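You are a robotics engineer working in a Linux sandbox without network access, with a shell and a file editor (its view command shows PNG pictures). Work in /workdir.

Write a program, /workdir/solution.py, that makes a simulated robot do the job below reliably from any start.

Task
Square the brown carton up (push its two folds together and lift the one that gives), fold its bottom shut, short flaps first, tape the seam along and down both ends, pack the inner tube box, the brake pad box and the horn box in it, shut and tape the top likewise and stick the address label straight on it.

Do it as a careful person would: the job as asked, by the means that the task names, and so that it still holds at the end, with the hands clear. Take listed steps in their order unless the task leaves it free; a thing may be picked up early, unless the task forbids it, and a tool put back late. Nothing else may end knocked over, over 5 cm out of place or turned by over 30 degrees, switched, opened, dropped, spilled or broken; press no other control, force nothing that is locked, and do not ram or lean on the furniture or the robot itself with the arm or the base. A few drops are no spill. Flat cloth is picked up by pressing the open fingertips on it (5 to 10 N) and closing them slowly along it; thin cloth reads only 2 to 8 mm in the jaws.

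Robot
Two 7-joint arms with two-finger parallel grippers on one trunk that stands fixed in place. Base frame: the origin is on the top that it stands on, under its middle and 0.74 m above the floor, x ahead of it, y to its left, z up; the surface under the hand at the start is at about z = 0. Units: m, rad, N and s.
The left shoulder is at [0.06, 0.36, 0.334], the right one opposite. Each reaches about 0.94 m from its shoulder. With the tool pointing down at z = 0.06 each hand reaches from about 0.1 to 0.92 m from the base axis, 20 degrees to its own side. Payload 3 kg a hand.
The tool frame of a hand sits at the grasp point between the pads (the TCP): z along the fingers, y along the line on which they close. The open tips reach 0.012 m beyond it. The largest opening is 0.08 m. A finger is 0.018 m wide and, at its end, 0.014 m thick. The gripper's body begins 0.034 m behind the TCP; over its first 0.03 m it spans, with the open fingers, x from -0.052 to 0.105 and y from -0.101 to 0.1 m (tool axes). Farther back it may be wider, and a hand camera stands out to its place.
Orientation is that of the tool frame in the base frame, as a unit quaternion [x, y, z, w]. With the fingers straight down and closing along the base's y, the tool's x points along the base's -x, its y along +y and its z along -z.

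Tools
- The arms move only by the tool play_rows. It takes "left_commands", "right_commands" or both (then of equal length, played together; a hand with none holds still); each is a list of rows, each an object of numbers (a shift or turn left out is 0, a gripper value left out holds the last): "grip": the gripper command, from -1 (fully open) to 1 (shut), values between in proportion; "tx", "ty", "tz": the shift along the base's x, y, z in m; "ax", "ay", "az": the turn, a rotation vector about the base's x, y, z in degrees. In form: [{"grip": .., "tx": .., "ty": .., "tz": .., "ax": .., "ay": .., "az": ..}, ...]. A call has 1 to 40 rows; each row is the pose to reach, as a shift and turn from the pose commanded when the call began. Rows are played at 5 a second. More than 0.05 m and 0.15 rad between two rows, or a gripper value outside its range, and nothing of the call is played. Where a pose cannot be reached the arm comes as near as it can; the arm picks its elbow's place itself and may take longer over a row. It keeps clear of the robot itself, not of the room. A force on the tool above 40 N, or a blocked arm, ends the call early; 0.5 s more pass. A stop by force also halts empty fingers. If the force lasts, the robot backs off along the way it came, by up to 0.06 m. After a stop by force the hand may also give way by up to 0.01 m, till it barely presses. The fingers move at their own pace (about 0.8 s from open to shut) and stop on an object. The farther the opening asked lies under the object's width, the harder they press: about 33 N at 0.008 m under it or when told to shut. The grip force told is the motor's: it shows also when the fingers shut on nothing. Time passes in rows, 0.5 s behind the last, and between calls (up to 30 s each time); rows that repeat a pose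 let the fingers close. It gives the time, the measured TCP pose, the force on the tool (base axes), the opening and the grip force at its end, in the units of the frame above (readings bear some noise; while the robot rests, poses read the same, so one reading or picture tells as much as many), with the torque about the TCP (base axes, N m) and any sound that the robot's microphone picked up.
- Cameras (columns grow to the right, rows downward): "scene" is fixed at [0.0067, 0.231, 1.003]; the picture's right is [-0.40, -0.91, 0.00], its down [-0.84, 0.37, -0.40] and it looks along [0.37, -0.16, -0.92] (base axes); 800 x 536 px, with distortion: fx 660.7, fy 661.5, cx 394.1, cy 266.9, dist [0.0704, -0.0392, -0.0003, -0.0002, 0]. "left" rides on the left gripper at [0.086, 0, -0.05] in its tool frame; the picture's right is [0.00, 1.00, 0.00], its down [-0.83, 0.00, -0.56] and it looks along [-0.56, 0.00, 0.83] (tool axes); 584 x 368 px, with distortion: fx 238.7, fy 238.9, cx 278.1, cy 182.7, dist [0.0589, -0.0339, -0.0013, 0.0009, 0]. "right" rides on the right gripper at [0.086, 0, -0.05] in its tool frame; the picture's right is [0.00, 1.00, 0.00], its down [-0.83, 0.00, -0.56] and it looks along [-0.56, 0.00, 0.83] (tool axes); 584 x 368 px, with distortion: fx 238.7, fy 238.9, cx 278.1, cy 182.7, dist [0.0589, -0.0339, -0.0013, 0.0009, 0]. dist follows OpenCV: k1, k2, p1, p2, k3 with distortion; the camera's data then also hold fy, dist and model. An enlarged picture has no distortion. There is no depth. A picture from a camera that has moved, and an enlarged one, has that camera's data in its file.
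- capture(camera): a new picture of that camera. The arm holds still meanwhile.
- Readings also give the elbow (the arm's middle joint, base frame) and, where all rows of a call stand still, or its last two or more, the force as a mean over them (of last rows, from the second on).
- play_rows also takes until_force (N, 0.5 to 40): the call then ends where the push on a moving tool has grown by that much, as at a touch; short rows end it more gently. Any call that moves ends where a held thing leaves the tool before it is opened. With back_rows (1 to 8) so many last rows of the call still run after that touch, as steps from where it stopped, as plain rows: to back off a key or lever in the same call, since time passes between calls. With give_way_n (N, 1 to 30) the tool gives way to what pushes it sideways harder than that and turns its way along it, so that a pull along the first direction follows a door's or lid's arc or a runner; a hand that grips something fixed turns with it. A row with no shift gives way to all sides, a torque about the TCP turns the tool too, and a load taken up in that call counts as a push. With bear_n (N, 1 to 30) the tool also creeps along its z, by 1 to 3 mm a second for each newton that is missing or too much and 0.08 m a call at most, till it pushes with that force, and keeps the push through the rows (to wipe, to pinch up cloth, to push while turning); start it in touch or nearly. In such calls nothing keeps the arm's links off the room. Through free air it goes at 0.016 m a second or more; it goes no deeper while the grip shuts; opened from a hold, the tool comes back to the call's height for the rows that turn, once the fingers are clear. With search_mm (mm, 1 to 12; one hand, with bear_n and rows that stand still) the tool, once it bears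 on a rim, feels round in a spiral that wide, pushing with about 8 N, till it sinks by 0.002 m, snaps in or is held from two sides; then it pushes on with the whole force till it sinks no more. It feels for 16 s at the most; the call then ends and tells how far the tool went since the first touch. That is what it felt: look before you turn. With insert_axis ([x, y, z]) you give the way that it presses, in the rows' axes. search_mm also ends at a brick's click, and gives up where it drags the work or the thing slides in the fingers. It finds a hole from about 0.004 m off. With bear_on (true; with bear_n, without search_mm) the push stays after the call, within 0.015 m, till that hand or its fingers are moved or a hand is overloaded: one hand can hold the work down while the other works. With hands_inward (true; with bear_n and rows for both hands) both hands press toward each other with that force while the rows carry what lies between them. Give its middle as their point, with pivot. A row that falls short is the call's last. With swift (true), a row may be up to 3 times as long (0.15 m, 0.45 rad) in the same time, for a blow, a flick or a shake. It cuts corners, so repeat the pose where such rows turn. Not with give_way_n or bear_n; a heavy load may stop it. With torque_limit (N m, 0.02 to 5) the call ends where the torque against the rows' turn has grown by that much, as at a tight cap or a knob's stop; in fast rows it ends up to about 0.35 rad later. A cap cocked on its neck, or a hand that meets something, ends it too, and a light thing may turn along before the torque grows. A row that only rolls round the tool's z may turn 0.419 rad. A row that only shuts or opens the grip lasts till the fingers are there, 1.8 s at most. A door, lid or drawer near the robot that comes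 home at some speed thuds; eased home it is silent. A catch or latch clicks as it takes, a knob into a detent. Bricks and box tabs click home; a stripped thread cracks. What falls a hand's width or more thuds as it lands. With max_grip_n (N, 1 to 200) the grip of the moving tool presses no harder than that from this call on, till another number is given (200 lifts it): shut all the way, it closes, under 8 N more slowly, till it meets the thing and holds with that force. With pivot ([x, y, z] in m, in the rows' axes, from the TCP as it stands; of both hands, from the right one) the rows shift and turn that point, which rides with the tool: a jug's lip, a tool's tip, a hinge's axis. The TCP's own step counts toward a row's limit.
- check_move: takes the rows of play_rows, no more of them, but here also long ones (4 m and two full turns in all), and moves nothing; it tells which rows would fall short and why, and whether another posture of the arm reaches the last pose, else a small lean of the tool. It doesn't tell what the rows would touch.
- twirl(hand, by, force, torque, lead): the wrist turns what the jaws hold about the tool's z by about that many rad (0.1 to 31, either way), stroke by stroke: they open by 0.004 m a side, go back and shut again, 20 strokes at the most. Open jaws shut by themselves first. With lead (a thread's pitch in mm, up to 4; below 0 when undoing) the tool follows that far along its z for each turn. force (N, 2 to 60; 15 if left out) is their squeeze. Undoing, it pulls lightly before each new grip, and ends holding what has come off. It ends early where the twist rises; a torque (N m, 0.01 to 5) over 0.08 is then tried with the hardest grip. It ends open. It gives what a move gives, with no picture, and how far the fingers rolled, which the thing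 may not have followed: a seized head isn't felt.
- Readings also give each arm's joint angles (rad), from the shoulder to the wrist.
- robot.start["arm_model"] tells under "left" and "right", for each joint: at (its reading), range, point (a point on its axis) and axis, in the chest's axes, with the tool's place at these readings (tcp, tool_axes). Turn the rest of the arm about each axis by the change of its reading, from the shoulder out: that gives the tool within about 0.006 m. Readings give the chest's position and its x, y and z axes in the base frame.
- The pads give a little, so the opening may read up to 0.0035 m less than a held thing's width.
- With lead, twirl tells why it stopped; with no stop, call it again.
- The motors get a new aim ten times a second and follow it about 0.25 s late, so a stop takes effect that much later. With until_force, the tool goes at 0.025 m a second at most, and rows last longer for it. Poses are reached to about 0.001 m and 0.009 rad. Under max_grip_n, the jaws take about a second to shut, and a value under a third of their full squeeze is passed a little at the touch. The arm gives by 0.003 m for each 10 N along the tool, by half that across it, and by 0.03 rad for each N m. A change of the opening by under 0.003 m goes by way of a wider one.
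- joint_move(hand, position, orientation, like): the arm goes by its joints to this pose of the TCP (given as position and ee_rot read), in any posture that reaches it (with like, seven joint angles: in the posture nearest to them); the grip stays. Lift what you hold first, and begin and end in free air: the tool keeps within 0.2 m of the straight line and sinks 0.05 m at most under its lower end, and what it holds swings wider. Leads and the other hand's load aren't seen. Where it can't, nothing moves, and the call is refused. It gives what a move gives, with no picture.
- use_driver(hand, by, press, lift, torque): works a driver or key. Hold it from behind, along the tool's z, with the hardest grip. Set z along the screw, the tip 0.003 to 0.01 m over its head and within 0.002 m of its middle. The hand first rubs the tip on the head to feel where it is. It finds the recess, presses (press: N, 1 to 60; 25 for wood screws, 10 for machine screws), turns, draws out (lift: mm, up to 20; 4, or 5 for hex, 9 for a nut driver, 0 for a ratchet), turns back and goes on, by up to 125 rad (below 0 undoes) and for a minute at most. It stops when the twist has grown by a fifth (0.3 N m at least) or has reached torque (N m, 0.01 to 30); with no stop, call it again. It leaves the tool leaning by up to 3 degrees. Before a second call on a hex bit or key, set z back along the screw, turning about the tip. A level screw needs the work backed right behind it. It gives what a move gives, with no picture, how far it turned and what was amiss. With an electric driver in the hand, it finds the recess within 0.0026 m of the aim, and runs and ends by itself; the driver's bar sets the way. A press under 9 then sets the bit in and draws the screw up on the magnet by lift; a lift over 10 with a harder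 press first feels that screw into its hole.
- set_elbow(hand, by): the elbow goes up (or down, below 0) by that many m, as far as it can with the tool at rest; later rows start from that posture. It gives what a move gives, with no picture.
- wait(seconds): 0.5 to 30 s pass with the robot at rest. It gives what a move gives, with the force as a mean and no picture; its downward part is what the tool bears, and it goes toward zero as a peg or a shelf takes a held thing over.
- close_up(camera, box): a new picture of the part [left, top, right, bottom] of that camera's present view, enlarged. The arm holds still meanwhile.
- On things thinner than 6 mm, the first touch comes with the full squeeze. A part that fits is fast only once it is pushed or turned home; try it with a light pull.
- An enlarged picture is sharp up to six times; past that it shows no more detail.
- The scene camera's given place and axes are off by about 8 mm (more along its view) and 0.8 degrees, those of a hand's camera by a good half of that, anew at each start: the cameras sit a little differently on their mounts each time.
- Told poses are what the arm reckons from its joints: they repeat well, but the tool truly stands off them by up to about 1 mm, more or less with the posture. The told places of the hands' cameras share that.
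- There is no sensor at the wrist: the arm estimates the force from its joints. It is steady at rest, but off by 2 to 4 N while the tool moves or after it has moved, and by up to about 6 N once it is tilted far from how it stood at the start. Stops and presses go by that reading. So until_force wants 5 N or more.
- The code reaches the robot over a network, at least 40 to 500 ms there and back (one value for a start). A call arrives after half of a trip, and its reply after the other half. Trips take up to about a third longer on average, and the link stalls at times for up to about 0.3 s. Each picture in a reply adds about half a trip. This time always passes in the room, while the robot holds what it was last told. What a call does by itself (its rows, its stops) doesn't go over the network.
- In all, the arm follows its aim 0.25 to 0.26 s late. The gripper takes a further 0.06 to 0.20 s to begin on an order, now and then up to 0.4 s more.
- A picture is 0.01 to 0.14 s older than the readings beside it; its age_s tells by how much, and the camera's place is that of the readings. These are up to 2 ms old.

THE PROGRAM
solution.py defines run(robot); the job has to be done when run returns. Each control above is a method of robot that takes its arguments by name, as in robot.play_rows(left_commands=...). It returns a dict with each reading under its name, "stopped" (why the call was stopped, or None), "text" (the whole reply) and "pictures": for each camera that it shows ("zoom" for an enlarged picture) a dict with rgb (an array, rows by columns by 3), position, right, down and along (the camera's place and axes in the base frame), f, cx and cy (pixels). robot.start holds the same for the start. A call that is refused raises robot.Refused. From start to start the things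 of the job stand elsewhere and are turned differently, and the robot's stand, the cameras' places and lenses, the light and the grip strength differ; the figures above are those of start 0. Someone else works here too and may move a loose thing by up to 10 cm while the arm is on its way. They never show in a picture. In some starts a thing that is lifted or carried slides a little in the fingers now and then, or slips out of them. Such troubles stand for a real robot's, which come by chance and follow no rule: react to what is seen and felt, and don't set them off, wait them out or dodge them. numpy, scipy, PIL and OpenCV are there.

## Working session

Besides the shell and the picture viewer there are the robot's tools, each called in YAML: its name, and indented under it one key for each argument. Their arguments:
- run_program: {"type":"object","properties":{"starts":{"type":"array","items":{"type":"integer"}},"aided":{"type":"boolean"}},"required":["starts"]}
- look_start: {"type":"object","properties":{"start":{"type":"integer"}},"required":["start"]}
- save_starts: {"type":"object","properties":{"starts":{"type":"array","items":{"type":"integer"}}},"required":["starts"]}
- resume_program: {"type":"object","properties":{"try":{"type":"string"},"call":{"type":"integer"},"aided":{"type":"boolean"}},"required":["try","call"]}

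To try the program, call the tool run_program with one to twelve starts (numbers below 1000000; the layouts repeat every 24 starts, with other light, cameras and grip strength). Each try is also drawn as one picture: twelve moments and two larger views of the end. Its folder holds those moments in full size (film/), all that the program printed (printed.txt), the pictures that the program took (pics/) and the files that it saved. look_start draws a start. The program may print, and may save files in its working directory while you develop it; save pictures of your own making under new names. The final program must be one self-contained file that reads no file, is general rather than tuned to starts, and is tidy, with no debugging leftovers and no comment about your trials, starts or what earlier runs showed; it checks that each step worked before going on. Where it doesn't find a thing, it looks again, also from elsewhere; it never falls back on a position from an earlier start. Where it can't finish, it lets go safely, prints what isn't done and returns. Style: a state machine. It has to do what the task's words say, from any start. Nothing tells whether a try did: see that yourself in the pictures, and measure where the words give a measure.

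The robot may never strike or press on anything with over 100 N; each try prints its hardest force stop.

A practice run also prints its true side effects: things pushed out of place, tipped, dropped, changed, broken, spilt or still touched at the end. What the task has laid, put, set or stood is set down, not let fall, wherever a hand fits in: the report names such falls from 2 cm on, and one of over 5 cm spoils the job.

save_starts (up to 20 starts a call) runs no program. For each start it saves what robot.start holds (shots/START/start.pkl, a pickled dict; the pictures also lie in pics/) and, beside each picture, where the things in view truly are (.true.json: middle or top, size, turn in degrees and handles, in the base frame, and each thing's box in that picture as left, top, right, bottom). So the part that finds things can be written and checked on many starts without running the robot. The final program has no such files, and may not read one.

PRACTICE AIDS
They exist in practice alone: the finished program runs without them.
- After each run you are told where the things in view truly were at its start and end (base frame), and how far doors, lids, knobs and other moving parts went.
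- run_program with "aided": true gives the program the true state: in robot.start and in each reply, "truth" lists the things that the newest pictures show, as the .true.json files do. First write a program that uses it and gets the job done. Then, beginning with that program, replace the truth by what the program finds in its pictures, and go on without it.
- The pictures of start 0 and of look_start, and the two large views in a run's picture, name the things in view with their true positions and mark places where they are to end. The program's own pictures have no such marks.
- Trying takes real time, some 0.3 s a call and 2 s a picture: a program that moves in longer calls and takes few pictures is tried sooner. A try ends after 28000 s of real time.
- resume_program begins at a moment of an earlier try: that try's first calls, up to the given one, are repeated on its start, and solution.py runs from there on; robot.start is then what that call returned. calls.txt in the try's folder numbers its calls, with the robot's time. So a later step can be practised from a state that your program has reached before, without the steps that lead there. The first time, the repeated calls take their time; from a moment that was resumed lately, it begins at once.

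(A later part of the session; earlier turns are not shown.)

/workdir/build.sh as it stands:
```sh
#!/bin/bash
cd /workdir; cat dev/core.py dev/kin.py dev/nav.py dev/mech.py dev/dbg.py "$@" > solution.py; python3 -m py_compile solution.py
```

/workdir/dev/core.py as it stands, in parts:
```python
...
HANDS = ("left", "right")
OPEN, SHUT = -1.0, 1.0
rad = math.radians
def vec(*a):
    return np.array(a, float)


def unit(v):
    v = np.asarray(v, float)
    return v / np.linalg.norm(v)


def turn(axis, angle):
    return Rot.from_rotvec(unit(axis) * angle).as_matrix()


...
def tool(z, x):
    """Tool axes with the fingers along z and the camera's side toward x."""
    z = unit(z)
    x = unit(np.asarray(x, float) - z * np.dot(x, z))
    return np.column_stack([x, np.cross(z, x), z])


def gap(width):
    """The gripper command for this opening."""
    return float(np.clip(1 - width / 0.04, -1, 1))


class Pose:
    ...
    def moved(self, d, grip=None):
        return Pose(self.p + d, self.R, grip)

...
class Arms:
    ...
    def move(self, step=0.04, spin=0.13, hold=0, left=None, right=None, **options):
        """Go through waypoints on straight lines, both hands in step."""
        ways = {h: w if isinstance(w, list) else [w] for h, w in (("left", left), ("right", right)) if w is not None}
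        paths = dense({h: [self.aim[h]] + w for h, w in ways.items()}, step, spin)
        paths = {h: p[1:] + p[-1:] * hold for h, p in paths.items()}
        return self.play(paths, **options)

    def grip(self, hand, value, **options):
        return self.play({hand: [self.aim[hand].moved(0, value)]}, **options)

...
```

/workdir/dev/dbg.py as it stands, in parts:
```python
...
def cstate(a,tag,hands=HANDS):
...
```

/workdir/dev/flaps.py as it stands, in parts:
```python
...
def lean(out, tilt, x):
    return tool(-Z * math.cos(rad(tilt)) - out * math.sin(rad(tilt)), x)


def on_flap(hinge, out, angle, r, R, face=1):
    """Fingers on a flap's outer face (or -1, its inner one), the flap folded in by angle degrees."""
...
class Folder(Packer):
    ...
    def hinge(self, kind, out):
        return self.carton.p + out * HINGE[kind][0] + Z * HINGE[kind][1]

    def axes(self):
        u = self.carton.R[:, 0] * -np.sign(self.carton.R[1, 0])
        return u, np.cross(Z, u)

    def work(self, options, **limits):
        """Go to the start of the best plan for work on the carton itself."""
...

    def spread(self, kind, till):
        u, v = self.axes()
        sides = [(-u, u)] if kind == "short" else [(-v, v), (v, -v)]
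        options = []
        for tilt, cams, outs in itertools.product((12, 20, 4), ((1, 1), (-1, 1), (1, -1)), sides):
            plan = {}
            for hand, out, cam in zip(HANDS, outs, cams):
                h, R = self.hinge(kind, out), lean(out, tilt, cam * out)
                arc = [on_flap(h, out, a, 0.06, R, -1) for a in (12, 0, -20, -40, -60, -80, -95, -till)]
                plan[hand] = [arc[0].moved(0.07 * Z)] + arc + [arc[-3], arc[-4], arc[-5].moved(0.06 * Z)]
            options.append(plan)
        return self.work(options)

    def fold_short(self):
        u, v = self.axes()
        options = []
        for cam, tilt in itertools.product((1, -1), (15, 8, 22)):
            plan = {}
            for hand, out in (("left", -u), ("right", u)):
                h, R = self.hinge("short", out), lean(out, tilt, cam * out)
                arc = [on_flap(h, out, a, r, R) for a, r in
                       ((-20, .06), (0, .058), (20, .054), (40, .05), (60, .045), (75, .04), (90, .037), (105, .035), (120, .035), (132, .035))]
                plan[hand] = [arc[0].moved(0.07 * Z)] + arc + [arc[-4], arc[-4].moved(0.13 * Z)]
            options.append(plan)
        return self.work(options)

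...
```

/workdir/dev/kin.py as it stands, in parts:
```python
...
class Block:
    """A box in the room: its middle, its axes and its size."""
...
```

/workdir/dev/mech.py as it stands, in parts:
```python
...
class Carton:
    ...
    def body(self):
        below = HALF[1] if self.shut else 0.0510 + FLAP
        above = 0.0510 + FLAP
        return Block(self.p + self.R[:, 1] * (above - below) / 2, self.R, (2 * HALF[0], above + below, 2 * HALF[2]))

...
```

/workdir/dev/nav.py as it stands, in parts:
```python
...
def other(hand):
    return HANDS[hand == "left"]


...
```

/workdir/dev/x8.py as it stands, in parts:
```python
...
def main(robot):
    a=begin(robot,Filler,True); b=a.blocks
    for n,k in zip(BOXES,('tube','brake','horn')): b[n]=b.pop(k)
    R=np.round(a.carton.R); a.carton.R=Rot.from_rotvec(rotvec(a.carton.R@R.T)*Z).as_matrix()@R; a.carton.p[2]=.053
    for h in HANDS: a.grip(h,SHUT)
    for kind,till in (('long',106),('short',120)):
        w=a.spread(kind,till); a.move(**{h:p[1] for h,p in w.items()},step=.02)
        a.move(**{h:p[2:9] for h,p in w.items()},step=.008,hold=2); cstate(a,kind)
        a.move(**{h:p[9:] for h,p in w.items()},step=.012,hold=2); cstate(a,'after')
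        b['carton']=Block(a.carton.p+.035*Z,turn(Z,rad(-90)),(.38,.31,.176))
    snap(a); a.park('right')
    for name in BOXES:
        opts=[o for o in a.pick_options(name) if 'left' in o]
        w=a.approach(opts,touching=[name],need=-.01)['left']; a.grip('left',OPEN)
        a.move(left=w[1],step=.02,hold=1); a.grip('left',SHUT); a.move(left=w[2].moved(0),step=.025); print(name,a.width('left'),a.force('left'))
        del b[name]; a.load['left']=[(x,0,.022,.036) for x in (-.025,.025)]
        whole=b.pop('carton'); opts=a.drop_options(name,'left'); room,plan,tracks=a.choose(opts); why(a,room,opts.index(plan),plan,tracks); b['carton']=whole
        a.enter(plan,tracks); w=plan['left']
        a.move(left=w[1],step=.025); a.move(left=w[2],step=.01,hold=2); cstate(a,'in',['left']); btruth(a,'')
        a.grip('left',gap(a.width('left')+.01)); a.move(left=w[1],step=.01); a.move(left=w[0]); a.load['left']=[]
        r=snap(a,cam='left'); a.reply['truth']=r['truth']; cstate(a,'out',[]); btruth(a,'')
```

```bash
cd /workdir; python3 - <<'E'
s=open('/workdir/dev/flaps.py').read()
a=s.index('    def spread'); b=s.index('    def fold_short')
s=s[:a]+'''    def flap_hands(self, kind):
        """Ways to set both hands at a pair of flaps: for each hand, the side and the tool's axes."""
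        u, v = self.axes()
        ways = []
        if kind == "short":
            for (out, ahead), cam in itertools.product(((10, 20), (15, 10), (0, 25), (15, 0)), (1, -1)):
                ways.append({hand: (side, lean(unit(out * side + ahead * v), math.hypot(out, ahead), cam * side))
                             for hand, side in zip(HANDS, (-u, u))})
        else:
            for (near, far), cam, hand in itertools.product(((12, 25), (5, 30), (20, 20), (12, 12)), (-1, 1), HANDS):
                ways.append({hand: (-v, lean(-v, near, -cam * v)), other(hand): (v, lean(v, far, v))})
        return [{hand: way[hand] for hand in HANDS} for way in ways]

    def spread(self, kind, till):
        options = []
        for way in self.flap_hands(kind):
            plan = {}
            for hand, (out, R) in way.items():
                arc = [on_flap(self.hinge(kind, out), out, a, 0.06, R, -1) for a in (8, 0, -20, -40, -60, -80, -95, -till)]
                plan[hand] = [arc[0].moved(0.06 * Z)] + arc + [arc[-3], arc[-4], arc[-5].moved(0.05 * Z)]
            options.append(plan)
        return self.work(options, enough=0.024)

'''+s[b:]
open('/workdir/dev/flaps.py','w').write(s)
s=open('/workdir/dev/x8.py').read()
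s=s.replace("    for h in HANDS: a.grip(h,SHUT)\n","""    P=Pose(a.carton.p+vec(-.082,0,.115),tool(-Z,Y),gap(.03)); d=vec(0.005,-.085,0)
    a.move(right=[P.moved(.06*Z,gap(.03)),P],step=.015) if a.aim['right'].R[1,0]>0 else (P:=Pose(P.p,tool(-Z,-Y),gap(.03)),a.move(right=[P.moved(.06*Z,gap(.03)),P],step=.015))
    a.grip('right',SHUT); a.move(right=P.moved(d),step=.01); a.grip('right',gap(.03)); a.move(right=P.moved(d+.07*Z)); a.carton.p+=d; b['carton']=a.carton.body(); cstate(a,'slid')
    for h in HANDS: a.grip(h,SHUT)
""")
s=s.replace("b['carton']=Block(a.carton.p+.035*Z,turn(Z,rad(-90)),(.38,.31,.176))","b['carton']=Block(a.carton.p+.05*Z,turn(Z,rad(-90)),(.24,.31,.2) if kind=='long' else (.38,.31,.11))")
open('/workdir/dev/x8.py','w').write(s)
E
./build.sh dev/flaps.py dev/pack.py dev/e9.py dev/x8.py; python3 tmp/dry.py 12 runs/035_start12 -1 | cut -c1-230 | grep -v 'Fl=\|t=\|^ C\|^ \['
```

```text
approach #2 24 apart 46 arms 24 |l self 30@12/14 pole 32@9/14 hand at carton 71 |r self 32@9/14 joints 105@2/14 hand at leaflet 53
approach #4 24 apart 84 arms 63 |l joints 75@8/14 self 79@10/14 hand at carton 37 |r self 25@9/14 joints 27@10/14 hand at gun 27
approach #1 25 apart 1000 |l joints 25@5/7 self 35@2/7 hand at inner tube box 23
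inner tube box 0.022 [-0.2 -0.9  1.3]
approach #0 40 apart 1000 |l self 84@5/6 other arm 88@3/6 hand at table 47
CRASH Trouble('it is out of reach') [('main', 927), ('approach', 523)]
```

```bash
cd /workdir && ls -la . dev tmp | head -120
```

```text
.:
total 96
drwxr-xr-x  9 agent agent  4096 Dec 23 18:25 .
drwxr-xr-x 22 root  root   4096 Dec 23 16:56 ..
drwxr-xr-x  2 agent agent  4096 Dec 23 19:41 __pycache__
-rwxr-xr-x  1 agent agent   140 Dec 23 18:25 build.sh
drwxr-xr-x  2 agent agent  4096 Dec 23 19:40 dev
drwxr-xr-x  2 agent agent  4096 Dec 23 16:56 pics
drwxr-xr-x 35 agent agent  4096 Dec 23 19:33 runs
drwxr-xr-x 26 agent agent  4096 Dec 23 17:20 shots
-rw-r--r--  1 agent agent 46325 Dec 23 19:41 solution.py
drwxr-xr-x  3 agent agent  4096 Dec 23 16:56 start0
drwxr-xr-x  3 agent agent  4096 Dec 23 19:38 tmp

dev:
total 140
drwxr-xr-x 2 agent agent  4096 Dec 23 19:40 .
drwxr-xr-x 9 agent agent  4096 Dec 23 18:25 ..
-rw-r--r-- 1 agent agent  4519 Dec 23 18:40 core.py
-rw-r--r-- 1 agent agent  6534 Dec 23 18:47 dbg.py
-rw-r--r-- 1 agent agent   604 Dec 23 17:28 e1.py
-rw-r--r-- 1 agent agent  1318 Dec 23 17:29 e2.py
-rw-r--r-- 1 agent agent  1789 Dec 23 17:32 e3.py
-rw-r--r-- 1 agent agent  1739 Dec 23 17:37 e4.py
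-rw-r--r-- 1 agent agent  1748 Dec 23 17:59 e5.py
-rw-r--r-- 1 agent agent  1088 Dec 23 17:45 e6.py
-rw-r--r-- 1 agent agent  1370 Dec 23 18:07 e7.py
-rw-r--r-- 1 agent agent  2073 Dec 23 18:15 e8.py
-rw-r--r-- 1 agent agent  2122 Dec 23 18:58 e9.py
-rw-r--r-- 1 agent agent  5190 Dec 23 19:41 flaps.py
-rw-r--r-- 1 agent agent 10468 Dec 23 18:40 kin.py
-rw-r--r-- 1 agent agent  5783 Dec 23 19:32 mech.py
-rw-r--r-- 1 agent agent  8178 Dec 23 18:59 nav.py
-rw-r--r-- 1 agent agent  1338 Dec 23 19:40 pack.py
-rw-r--r-- 1 agent agent  5023 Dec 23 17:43 plan.py
-rw-r--r-- 1 agent agent   146 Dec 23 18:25 x1.py
-rw-r--r-- 1 agent agent   601 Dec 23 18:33 x2.py
-rw-r--r-- 1 agent agent   416 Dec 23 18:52 x3.py
-rw-r--r-- 1 agent agent  1281 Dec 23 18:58 x4.py
-rw-r--r-- 1 agent agent   764 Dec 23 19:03 x5.py
-rw-r--r-- 1 agent agent  1197 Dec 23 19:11 x6.py
-rw-r--r-- 1 agent agent  1598 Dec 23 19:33 x7.py
-rw-r--r-- 1 agent agent  2193 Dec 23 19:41 x8.py

tmp:
total 10260
drwxr-xr-x 3 agent agent    4096 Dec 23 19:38 .
drwxr-xr-x 9 agent agent    4096 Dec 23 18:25 ..
-rw-r--r-- 1 agent agent    2166 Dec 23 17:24 camlib.py
-rw-r--r-- 1 agent agent    2799 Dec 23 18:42 dry.py
drwxr-xr-x 2 agent agent    4096 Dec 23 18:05 l17
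-rw-r--r-- 1 agent agent    1502 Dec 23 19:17 lay.py
-rw-r--r-- 1 agent agent     640 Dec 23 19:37 lg.py
-rw-r--r-- 1 agent agent     614 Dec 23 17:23 lib0.py
-rw-r--r-- 1 agent agent 1283291 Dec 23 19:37 m.png
-rw-r--r-- 1 agent agent 4581221 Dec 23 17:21 m0.png
-rw-r--r-- 1 agent agent 4525500 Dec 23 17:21 m1.png
-rw-r--r-- 1 agent agent     930 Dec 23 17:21 mont.py
-rw-r--r-- 1 agent agent     430 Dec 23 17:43 s1.py
-rw-r--r-- 1 agent agent    2312 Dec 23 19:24 s10.py
-rw-r--r-- 1 agent agent    2929 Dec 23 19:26 s11.py
-rw-r--r-- 1 agent agent    2981 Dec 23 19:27 s12.py
-rw-r--r-- 1 agent agent    3141 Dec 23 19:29 s13.py
-rw-r--r-- 1 agent agent    2966 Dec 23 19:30 s14.py
-rw-r--r-- 1 agent agent    2300 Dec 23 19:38 s15.py
-rw-r--r-- 1 agent agent    2807 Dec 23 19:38 s16.py
-rw-r--r-- 1 agent agent     465 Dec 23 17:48 s2.py
-rw-r--r-- 1 agent agent     708 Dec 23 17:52 s3.py
-rw-r--r-- 1 agent agent     983 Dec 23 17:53 s4.py
-rw-r--r-- 1 agent agent    2031 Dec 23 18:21 s5.py
-rw-r--r-- 1 agent agent     724 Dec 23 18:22 s6.py
-rw-r--r-- 1 agent agent    1535 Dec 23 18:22 s7.py
-rw-r--r-- 1 agent agent    1024 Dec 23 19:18 s8.py
-rw-r--r-- 1 agent agent    2347 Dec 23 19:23 s9.py
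-rw-r--r-- 1 agent agent     565 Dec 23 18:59 t1.py
-rw-r--r-- 1 agent agent     476 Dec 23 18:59 t2.py
```

```bash
cd /workdir && cat dev/core.py dev/kin.py
```

```text
import math
import itertools
import numpy as np
import cv2
from scipy.spatial.transform import Rotation as Rot

X, Y, Z = np.eye(3)
HANDS = ("left", "right")
OPEN, SHUT = -1.0, 1.0
rad = math.radians


def vec(*a):
    return np.array(a, float)


def unit(v):
    v = np.asarray(v, float)
    return v / np.linalg.norm(v)


def turn(axis, angle):
    return Rot.from_rotvec(unit(axis) * angle).as_matrix()


def rotvec(R):
    return Rot.from_matrix(R).as_rotvec()


def tool(z, x):
    """Tool axes with the fingers along z and the camera's side toward x."""
    z = unit(z)
    x = unit(np.asarray(x, float) - z * np.dot(x, z))
    return np.column_stack([x, np.cross(z, x), z])


def gap(width):
    """The gripper command for this opening."""
    return float(np.clip(1 - width / 0.04, -1, 1))


class Pose:
    def __init__(self, p, R, grip=None):
        self.p, self.R, self.grip = np.array(p, float), np.array(R, float), grip

    def moved(self, d, grip=None):
        return Pose(self.p + d, self.R, grip)

    def toward(self, other, t):
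        R = Rot.from_rotvec(rotvec(other.R @ self.R.T) * t).as_matrix() @ self.R
        return Pose(self.p + (other.p - self.p) * t, R, other.grip)


CAM_AT = vec(0.086, 0, -0.05)
CAM_AXES = Rot.from_matrix(np.array([[0, 1, 0], [-0.827, 0, -0.5622], [-0.5622, 0, 0.827]]).T).as_matrix()


def view_pose(eye, target, right):
    along = unit(np.subtract(target, eye))
    right = unit(np.asarray(right, float) - along * np.dot(right, along))
    R = np.column_stack([right, np.cross(along, right), along]) @ CAM_AXES.T
    return Pose(np.asarray(eye) - R @ CAM_AT, R)


class Arms:
    """Both arms, commanded by poses in the base frame."""

    def __init__(self, robot):
        self.robot = robot
        self.reply = robot.start
        self.aim = {h: self.pose(h) for h in HANDS}

    def pose(self, hand):
        return Pose(self.reply[hand + "_position"], Rot.from_quat(self.reply[hand + "_ee_rot"]).as_matrix())

    def force(self, hand):
        return np.array(self.reply[hand + "_wrist_force"])

    def width(self, hand):
        return self.reply[hand + "_width"]

    def joints(self, hand):
        return np.array(self.reply[hand + "_joint angles"])

    def sync(self, *hands):
        for h in hands or HANDS:
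            self.aim[h] = self.pose(h)

    def rows(self, hand, poses):
        start, out = self.aim[hand], []
        for q in poses:
            row = dict(zip(("tx", "ty", "tz"), map(float, q.p - start.p)))
            row.update(zip(("ax", "ay", "az"), map(float, np.degrees(rotvec(q.R @ start.R.T)))))
            if q.grip is not None:
                row["grip"] = float(q.grip)
            out.append(row)
        return out

    def play(self, paths, **options):
        """Play one pose a row; gives why it stopped, or None."""
        count = len(next(iter(paths.values())))
        for i in range(0, count, 40):
            args = {h + "_commands": self.rows(h, p[i:i + 40]) for h, p in paths.items()}
            self.reply = self.robot.play_rows(**args, **options)
            if self.reply["stopped"]:
                self.sync()
                return self.reply["stopped"]
            short = [key for key in self.reply if "out of reach" in key]
            if short:
                print("SHORT", short[0][:10], self.reply[short[0]])
                self.sync(*paths)
                return short[0]
            for h, p in paths.items():
                self.aim[h] = p[i:i + 40][-1]
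        return None

    def move(self, step=0.04, spin=0.13, hold=0, left=None, right=None, **options):
        """Go through waypoints on straight lines, both hands in step."""
        ways = {h: w if isinstance(w, list) else [w] for h, w in (("left", left), ("right", right)) if w is not None}
        paths = dense({h: [self.aim[h]] + w for h, w in ways.items()}, step, spin)
        paths = {h: p[1:] + p[-1:] * hold for h, p in paths.items()}
        return self.play(paths, **options)

    def grip(self, hand, value, **options):
        return self.play({hand: [self.aim[hand].moved(0, value)]}, **options)

    def swing(self, hand, pose, like=None):
        args = dict(hand=hand, position=pose.p.tolist(), orientation=Rot.from_matrix(pose.R).as_quat().tolist())
        if like is not None:
            args["like"] = [float(a) for a in like]
        self.reply = self.robot.joint_move(**args)
        self.aim[hand] = self.pose(hand) if self.reply["stopped"] else Pose(pose.p, pose.R)
        return self.reply["stopped"]


# Arm geometry. Joint readings are mapped onto the usual link frames of the arm.
SHOULDER = {"left": vec(0.06, 0.36, 0.334), "right": vec(0.06, -0.36, 0.334)}
UPPER, FORE, CRANK, WRIST, HAND = 0.316, 0.384, 0.0825, 0.088, 0.2072
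JOINT_LO = vec(-2.862, -1.728, -2.862, 0.105, -2.862, -0.2, -3.648)
JOINT_HI = vec(2.862, 1.728, 2.862, 3.037, 2.862, 3.124, 2.077)
MIRROR, FLIP = np.diag([1.0, -1.0, 1.0]), np.diag([-1.0, 1.0, -1.0])


def _rot(axis, q):
    c, s = np.cos(q), np.sin(q)
    R = np.zeros(np.shape(q) + (3, 3))
    i, j = (axis + 1) % 3, (axis + 2) % 3
    R[..., axis, axis] = 1
    R[..., i, i], R[..., i, j], R[..., j, i], R[..., j, j] = c, -s, s, c
    return R


def links(q):
    """Origin and axes of the right arm's seven links and of its tool, from the shoulder, for q (..., 7)."""
    o = np.zeros(q.shape[:-1] + (3,))
    R1 = _rot(2, q[..., 0])
    R2 = R1 @ _rot(1, q[..., 1])
    R3 = R2 @ _rot(2, q[..., 2])
    elbow = R3 @ vec(CRANK, 0, UPPER)
    R4 = R3 @ _rot(1, q[..., 3])
    wrist = elbow + R4 @ vec(-CRANK, 0, FORE)
    R5 = R4 @ _rot(2, q[..., 4])
    R6 = R5 @ _rot(1, q[..., 5] - math.pi)
    flange = wrist + R6 @ vec(WRIST, 0, 0)
    R7 = R6 @ _rot(2, -q[..., 6]) @ FLIP
    return [(o, R1), (o, R2), (o, R3), (elbow, R4), (wrist, R5), (wrist, R6), (flange + R7[..., 2] * HAND, R7)]


def as_right(hand, pose):
    """A tool pose from the shoulder; the left arm's is mirrored so that one model serves both."""
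    p, R = pose.p - SHOULDER[hand], pose.R
    return (MIRROR @ p, MIRROR @ R @ MIRROR) if hand == "left" else (p, R)


def forward(hand, q):
    p, R = links(np.asarray(q, float))[-1]
    if hand == "left":
        p, R = MIRROR @ p, MIRROR @ R @ MIRROR
    return Pose(p + SHOULDER[hand], R)


def follow(hand, q, poses):
    """The joints (len(poses), n, 7) along a tool path from n start postures, moving the joints least."""
    out = []
    for pose in poses:
        p, R = as_right(hand, pose)
        for _ in range(3):
            L = links(q)
            tcp, axes = L[-1]
            spin = np.stack([M[..., k] for (_, M), k in zip(L, (2, 1, 2, 1, 2, 1, 2))], -2)
            arms = tcp[:, None] - np.stack([o for o, _ in L], -2)
            J = np.concatenate([np.cross(spin, arms), spin], -1)
            error = np.concatenate([p - tcp, 0.5 * np.cross(axes, R[None], axis=1).sum(-1)], -1)
            step = np.linalg.solve(J.swapaxes(1, 2) @ J + 1e-5 * np.eye(6), error[..., None])
            q = q + np.clip((J @ step)[..., 0], -0.4, 0.4)
        lost = np.linalg.norm(links(q)[-1][0] - p, axis=-1) > 0.002
        q = np.where(lost[:, None], JOINT_HI + 1, q)
        out.append(q)
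    return np.array(out)


def postures(hand, pose, spacing=0.04):
    """The joint solutions (n, 7) for a tool pose, sampled along the last joint."""
    p, R = as_right(hand, pose)
    q7 = np.arange(JOINT_LO[6], JOINT_HI[6], spacing)
    R6 = R @ FLIP @ _rot(2, q7)
    wrist = p - HAND * R[:, 2] - WRIST * R6[..., 0]
    la, lb = math.hypot(CRANK, UPPER), math.hypot(CRANK, FORE)
    out = []
    with np.errstate(invalid="ignore"):
        q4 = math.atan2(CRANK, UPPER) + math.atan2(CRANK, FORE) + np.arccos(
            (np.sum(wrist ** 2, -1) - la ** 2 - lb ** 2) / (2 * la * lb))
        v4 = _rot(1, -q4) @ vec(CRANK, 0, UPPER) + vec(-CRANK, 0, FORE)
        v6 = np.einsum("nij,ni->nj", R6, wrist)
        mid, half = np.arctan2(-v6[:, 0], v6[:, 2]), np.arccos(v4[:, 2] / np.hypot(v6[:, 0], v6[:, 2]))
        for b in (mid + half, mid - half):
            w = np.einsum("nij,nj->ni", _rot(1, b), v6)
            q5 = np.arctan2(0, v4[:, 0]) - np.arctan2(w[:, 1], w[:, 0])
            R3 = R6 @ _rot(1, -b) @ _rot(2, -q5) @ _rot(1, -q4)
            for s in (1, -1):
                q = np.stack([np.arctan2(s * R3[:, 1, 2], s * R3[:, 0, 2]), s * np.arccos(np.clip(R3[:, 2, 2], -1, 1)),
                              np.arctan2(s * R3[:, 2, 1], -s * R3[:, 2, 0]), q4, q5, b + math.pi, q7], -1)
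                out.append(JOINT_LO + (q - JOINT_LO) % (2 * math.pi))
    out = np.concatenate(out)
    return out[np.all(out <= JOINT_HI, -1)]


# Balls (x, y, z, radius) that cover the links; keyed by the link's number, 6 is the hand.
BALLS = {
    0: [(0, 0, -0.28, 0.1), (0, 0, -0.19, 0.07), (0, 0, -0.11, 0.07), (0, 0.06, 0, 0.07), (0, -0.06, 0, 0.07)],
    2: [(0, 0, 0.09, 0.07), (0, 0, 0.16, 0.062), (0, 0, 0.22, 0.062), (0.04, 0, 0.28, 0.07),
        (CRANK, 0.055, UPPER, 0.06), (CRANK, -0.055, UPPER, 0.06)],
    3: [(-0.05, 0, 0.04, 0.068), (-CRANK, 0, 0.11, 0.06), (-CRANK, 0, 0.17, 0.058)],
    4: [(0, 0.05, -0.16, 0.04), (0, 0.075, -0.11, 0.038), (0, 0.08, -0.06, 0.04), (0, 0.07, 0, 0.055)],
    5: [(0, 0, 0, 0.052), (0.045, 0, 0, 0.05), (WRIST, 0, 0.04, 0.047), (WRIST, 0, -0.02, 0.047),
        (WRIST, 0, -0.07, 0.047)],
    6: [(0, y, z, 0.025) for y in (-0.082, -0.04, 0, 0.04, 0.082) for z in (-0.055, -0.09)]
    + [(0.092, 0, -0.067, 0.025), (0.055, 0, -0.085, 0.012), (-0.04, 0, -0.064, 0.024),
       (-0.06, 0.06, -0.125, 0.022), (-0.06, -0.06, -0.125, 0.022)],
}
FINGER_BALLS = [(0, y, 0, 0.014) for y in (-0.047, 0, 0.047)]
POLE = np.array([(0.018 - 0.2 * z, 0, z, 0.022) for z in np.arange(0.09, 1.0, 0.035)]
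                + [(x, 0, 0.06, 0.045) for x in (-0.05, 0, 0.05)])


def balls(hand, q, load=()):
    """Centres (..., n, 3), radii and link numbers of an arm's balls; those of a load count as link 7."""
    L, centres, radii, owner = links(q), [], [], []
    for k, group in list(BALLS.items()) + ([(7, load)] if len(load) else []):
        b = np.array(group, float)
        if hand == "left" and k >= 4:
            b[:, 1] *= -1
        o, R = L[min(k, 6)]
        centres.append(o[..., None, :] + b[:, :3] @ R.swapaxes(-1, -2))
        radii.append(b[:, 3])
        owner.append(np.full(len(b), k))
    centres = np.concatenate(centres, -2)
    if hand == "left":
        centres = centres @ MIRROR
    return centres + SHOULDER[hand], np.concatenate(radii), np.concatenate(owner)


def ball_gap(a, ra, b, rb):
    square = (a * a).sum(-1)[..., None] + (b * b).sum(-1)[..., None, :] - 2 * a @ b.swapaxes(-1, -2)
    return (np.sqrt(np.maximum(square, 0)) - ra[:, None] - rb).min((-1, -2))


class Block:
    """A box in the room: its middle, its axes and its size."""

    def __init__(self, p, R, size):
        self.p, self.R, self.size = np.array(p, float), np.array(R, float), np.array(size, float)

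    def at(self, *local):
        return self.p + self.R @ vec(*local)

    def distance(self, points):
        d = np.abs((points - self.p) @ self.R) - self.size / 2
        return np.linalg.norm(np.maximum(d, 0), axis=-1) + np.minimum(d.max(-1), 0)


def _skin(lo, hi, spacing=0.02):
    grid = np.stack(np.meshgrid(*[np.linspace(a, b, 2 + int((b - a) / spacing)) for a, b in zip(lo, hi)]), -1)
    grid = grid.reshape(-1, 3)
    return grid[((grid == lo) | (grid == hi)).any(1)]


HAND_PARTS = np.array([((-0.02, -0.103, -0.112), (0.02, 0.103, -0.034)),
                       ((-0.052, -0.018, -0.083), (-0.02, 0.018, -0.045)),
                       ((0.075, -0.018, -0.085), (0.11, 0.018, -0.05))])
HAND_SKIN = np.concatenate([_skin(lo, hi) for lo, hi in HAND_PARTS])
FINGER_SKIN = _skin((-0.009, 0, -0.03), (0.009, 0.014, 0.012))


def hand_room(poses, blocks, touching=()):
    """The room between the hand and the things along a path; the fingers may touch the things named."""
    body = np.array([q.p + HAND_SKIN @ q.R.T for q in poses])
    fingers = []
    for q in poses:
        finger = FINGER_SKIN + Y * (0.04 if q.grip is None else 0.02 * (1 - q.grip))
        fingers.append(q.p + np.concatenate([finger, finger @ MIRROR]) @ q.R.T)
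    whole = np.concatenate([body, fingers], 1)
    room = {"hand at table": body[..., 2].min()}
    for name, block in blocks.items():
        room["hand at " + name] = block.distance(body if name in touching else whole).min()
    return room


def hands_apart(plan):
    """The least room between the two hands' bodies at the waypoints of a plan."""
    if len(plan) < 2:
        return 1.0
    points = np.array([(a.p + HAND_SKIN @ a.R.T - b.p) @ b.R for a, b in zip(*plan.values())])
    return min(Block((lo + hi) / 2, np.eye(3), hi - lo).distance(points).min() for lo, hi in HAND_PARTS)


def clearances(hand, q, blocks, others=None, load=(), free=False):
    """How much room (m) postures q (..., 7) leave, by kind; a joint's distance to its stop counts at 0.2 m/rad."""
    c, r, k = balls(hand, q, load)

    def pair(one, two):
        return ball_gap(c[..., one, :], r[one], c[..., two, :], r[two])

    moving, arm = k > 0, (k > 0) & (k < 6)
    room = {"joints": 0.2 * np.minimum(q - JOINT_LO, JOINT_HI - q).min(-1),
            "self": np.minimum(np.minimum(pair(k >= 4, k == 0), pair(k >= 6, (k == 2) | (k == 3))) - 0.01,
                               pair(k >= 6, k == 4) + 0.015),
            "pole": ball_gap(c[..., moving, :], r[moving], POLE[:, :3], POLE[:, 3]),
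            "table": (c[..., arm, 2] - r[arm]).min(-1) - 0.02,
            "wall": (0.74 - c[..., 0] - r).min(-1)}
    coarse = moving if free else arm
    for name, block in blocks.items():
        room[name] = (block.distance(c[..., coarse, :]) - r[coarse]).min(-1)
    if others is not None:
        room["other arm"] = ball_gap(c[..., moving, :], r[moving], *others) - 0.01
    return room


def least(room):
    return np.min(list(room.values()), 0)


def dense(plan, step=0.04, spin=0.13):
    """Tool paths cut into short steps, the same number for both hands."""
    out = {h: [ways[0]] for h, ways in plan.items()}
    for i in range(1, max(map(len, plan.values()))):
        legs = {h: (out[h][-1], ways[min(i, len(ways) - 1)]) for h, ways in plan.items()}
        n = max(max(np.linalg.norm(a.p - b.p) / step, np.linalg.norm(rotvec(b.R @ a.R.T)) / spin)
                for a, b in legs.values())
        n = max(1, math.ceil(n - 1e-6))
        for h, (a, b) in legs.items():
            out[h] += [a.toward(b, (k + 1) / n) for k in range(n)]
    return out


def arms_apart(left, right, loads):
    """The room between the arms in these postures; what is left between the hands themselves does not count."""
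    (a, ra, ka), (b, rb, kb) = balls("left", left, loads["left"]), balls("right", right, loads["right"])
    return np.minimum(ball_gap(a[..., (ka > 0) & (ka != 6), :], ra[(ka > 0) & (ka != 6)], b, rb),
                      ball_gap(a[..., ka == 6, :], ra[ka == 6], b[..., kb != 6, :], rb[kb != 6])) - 0.01
```

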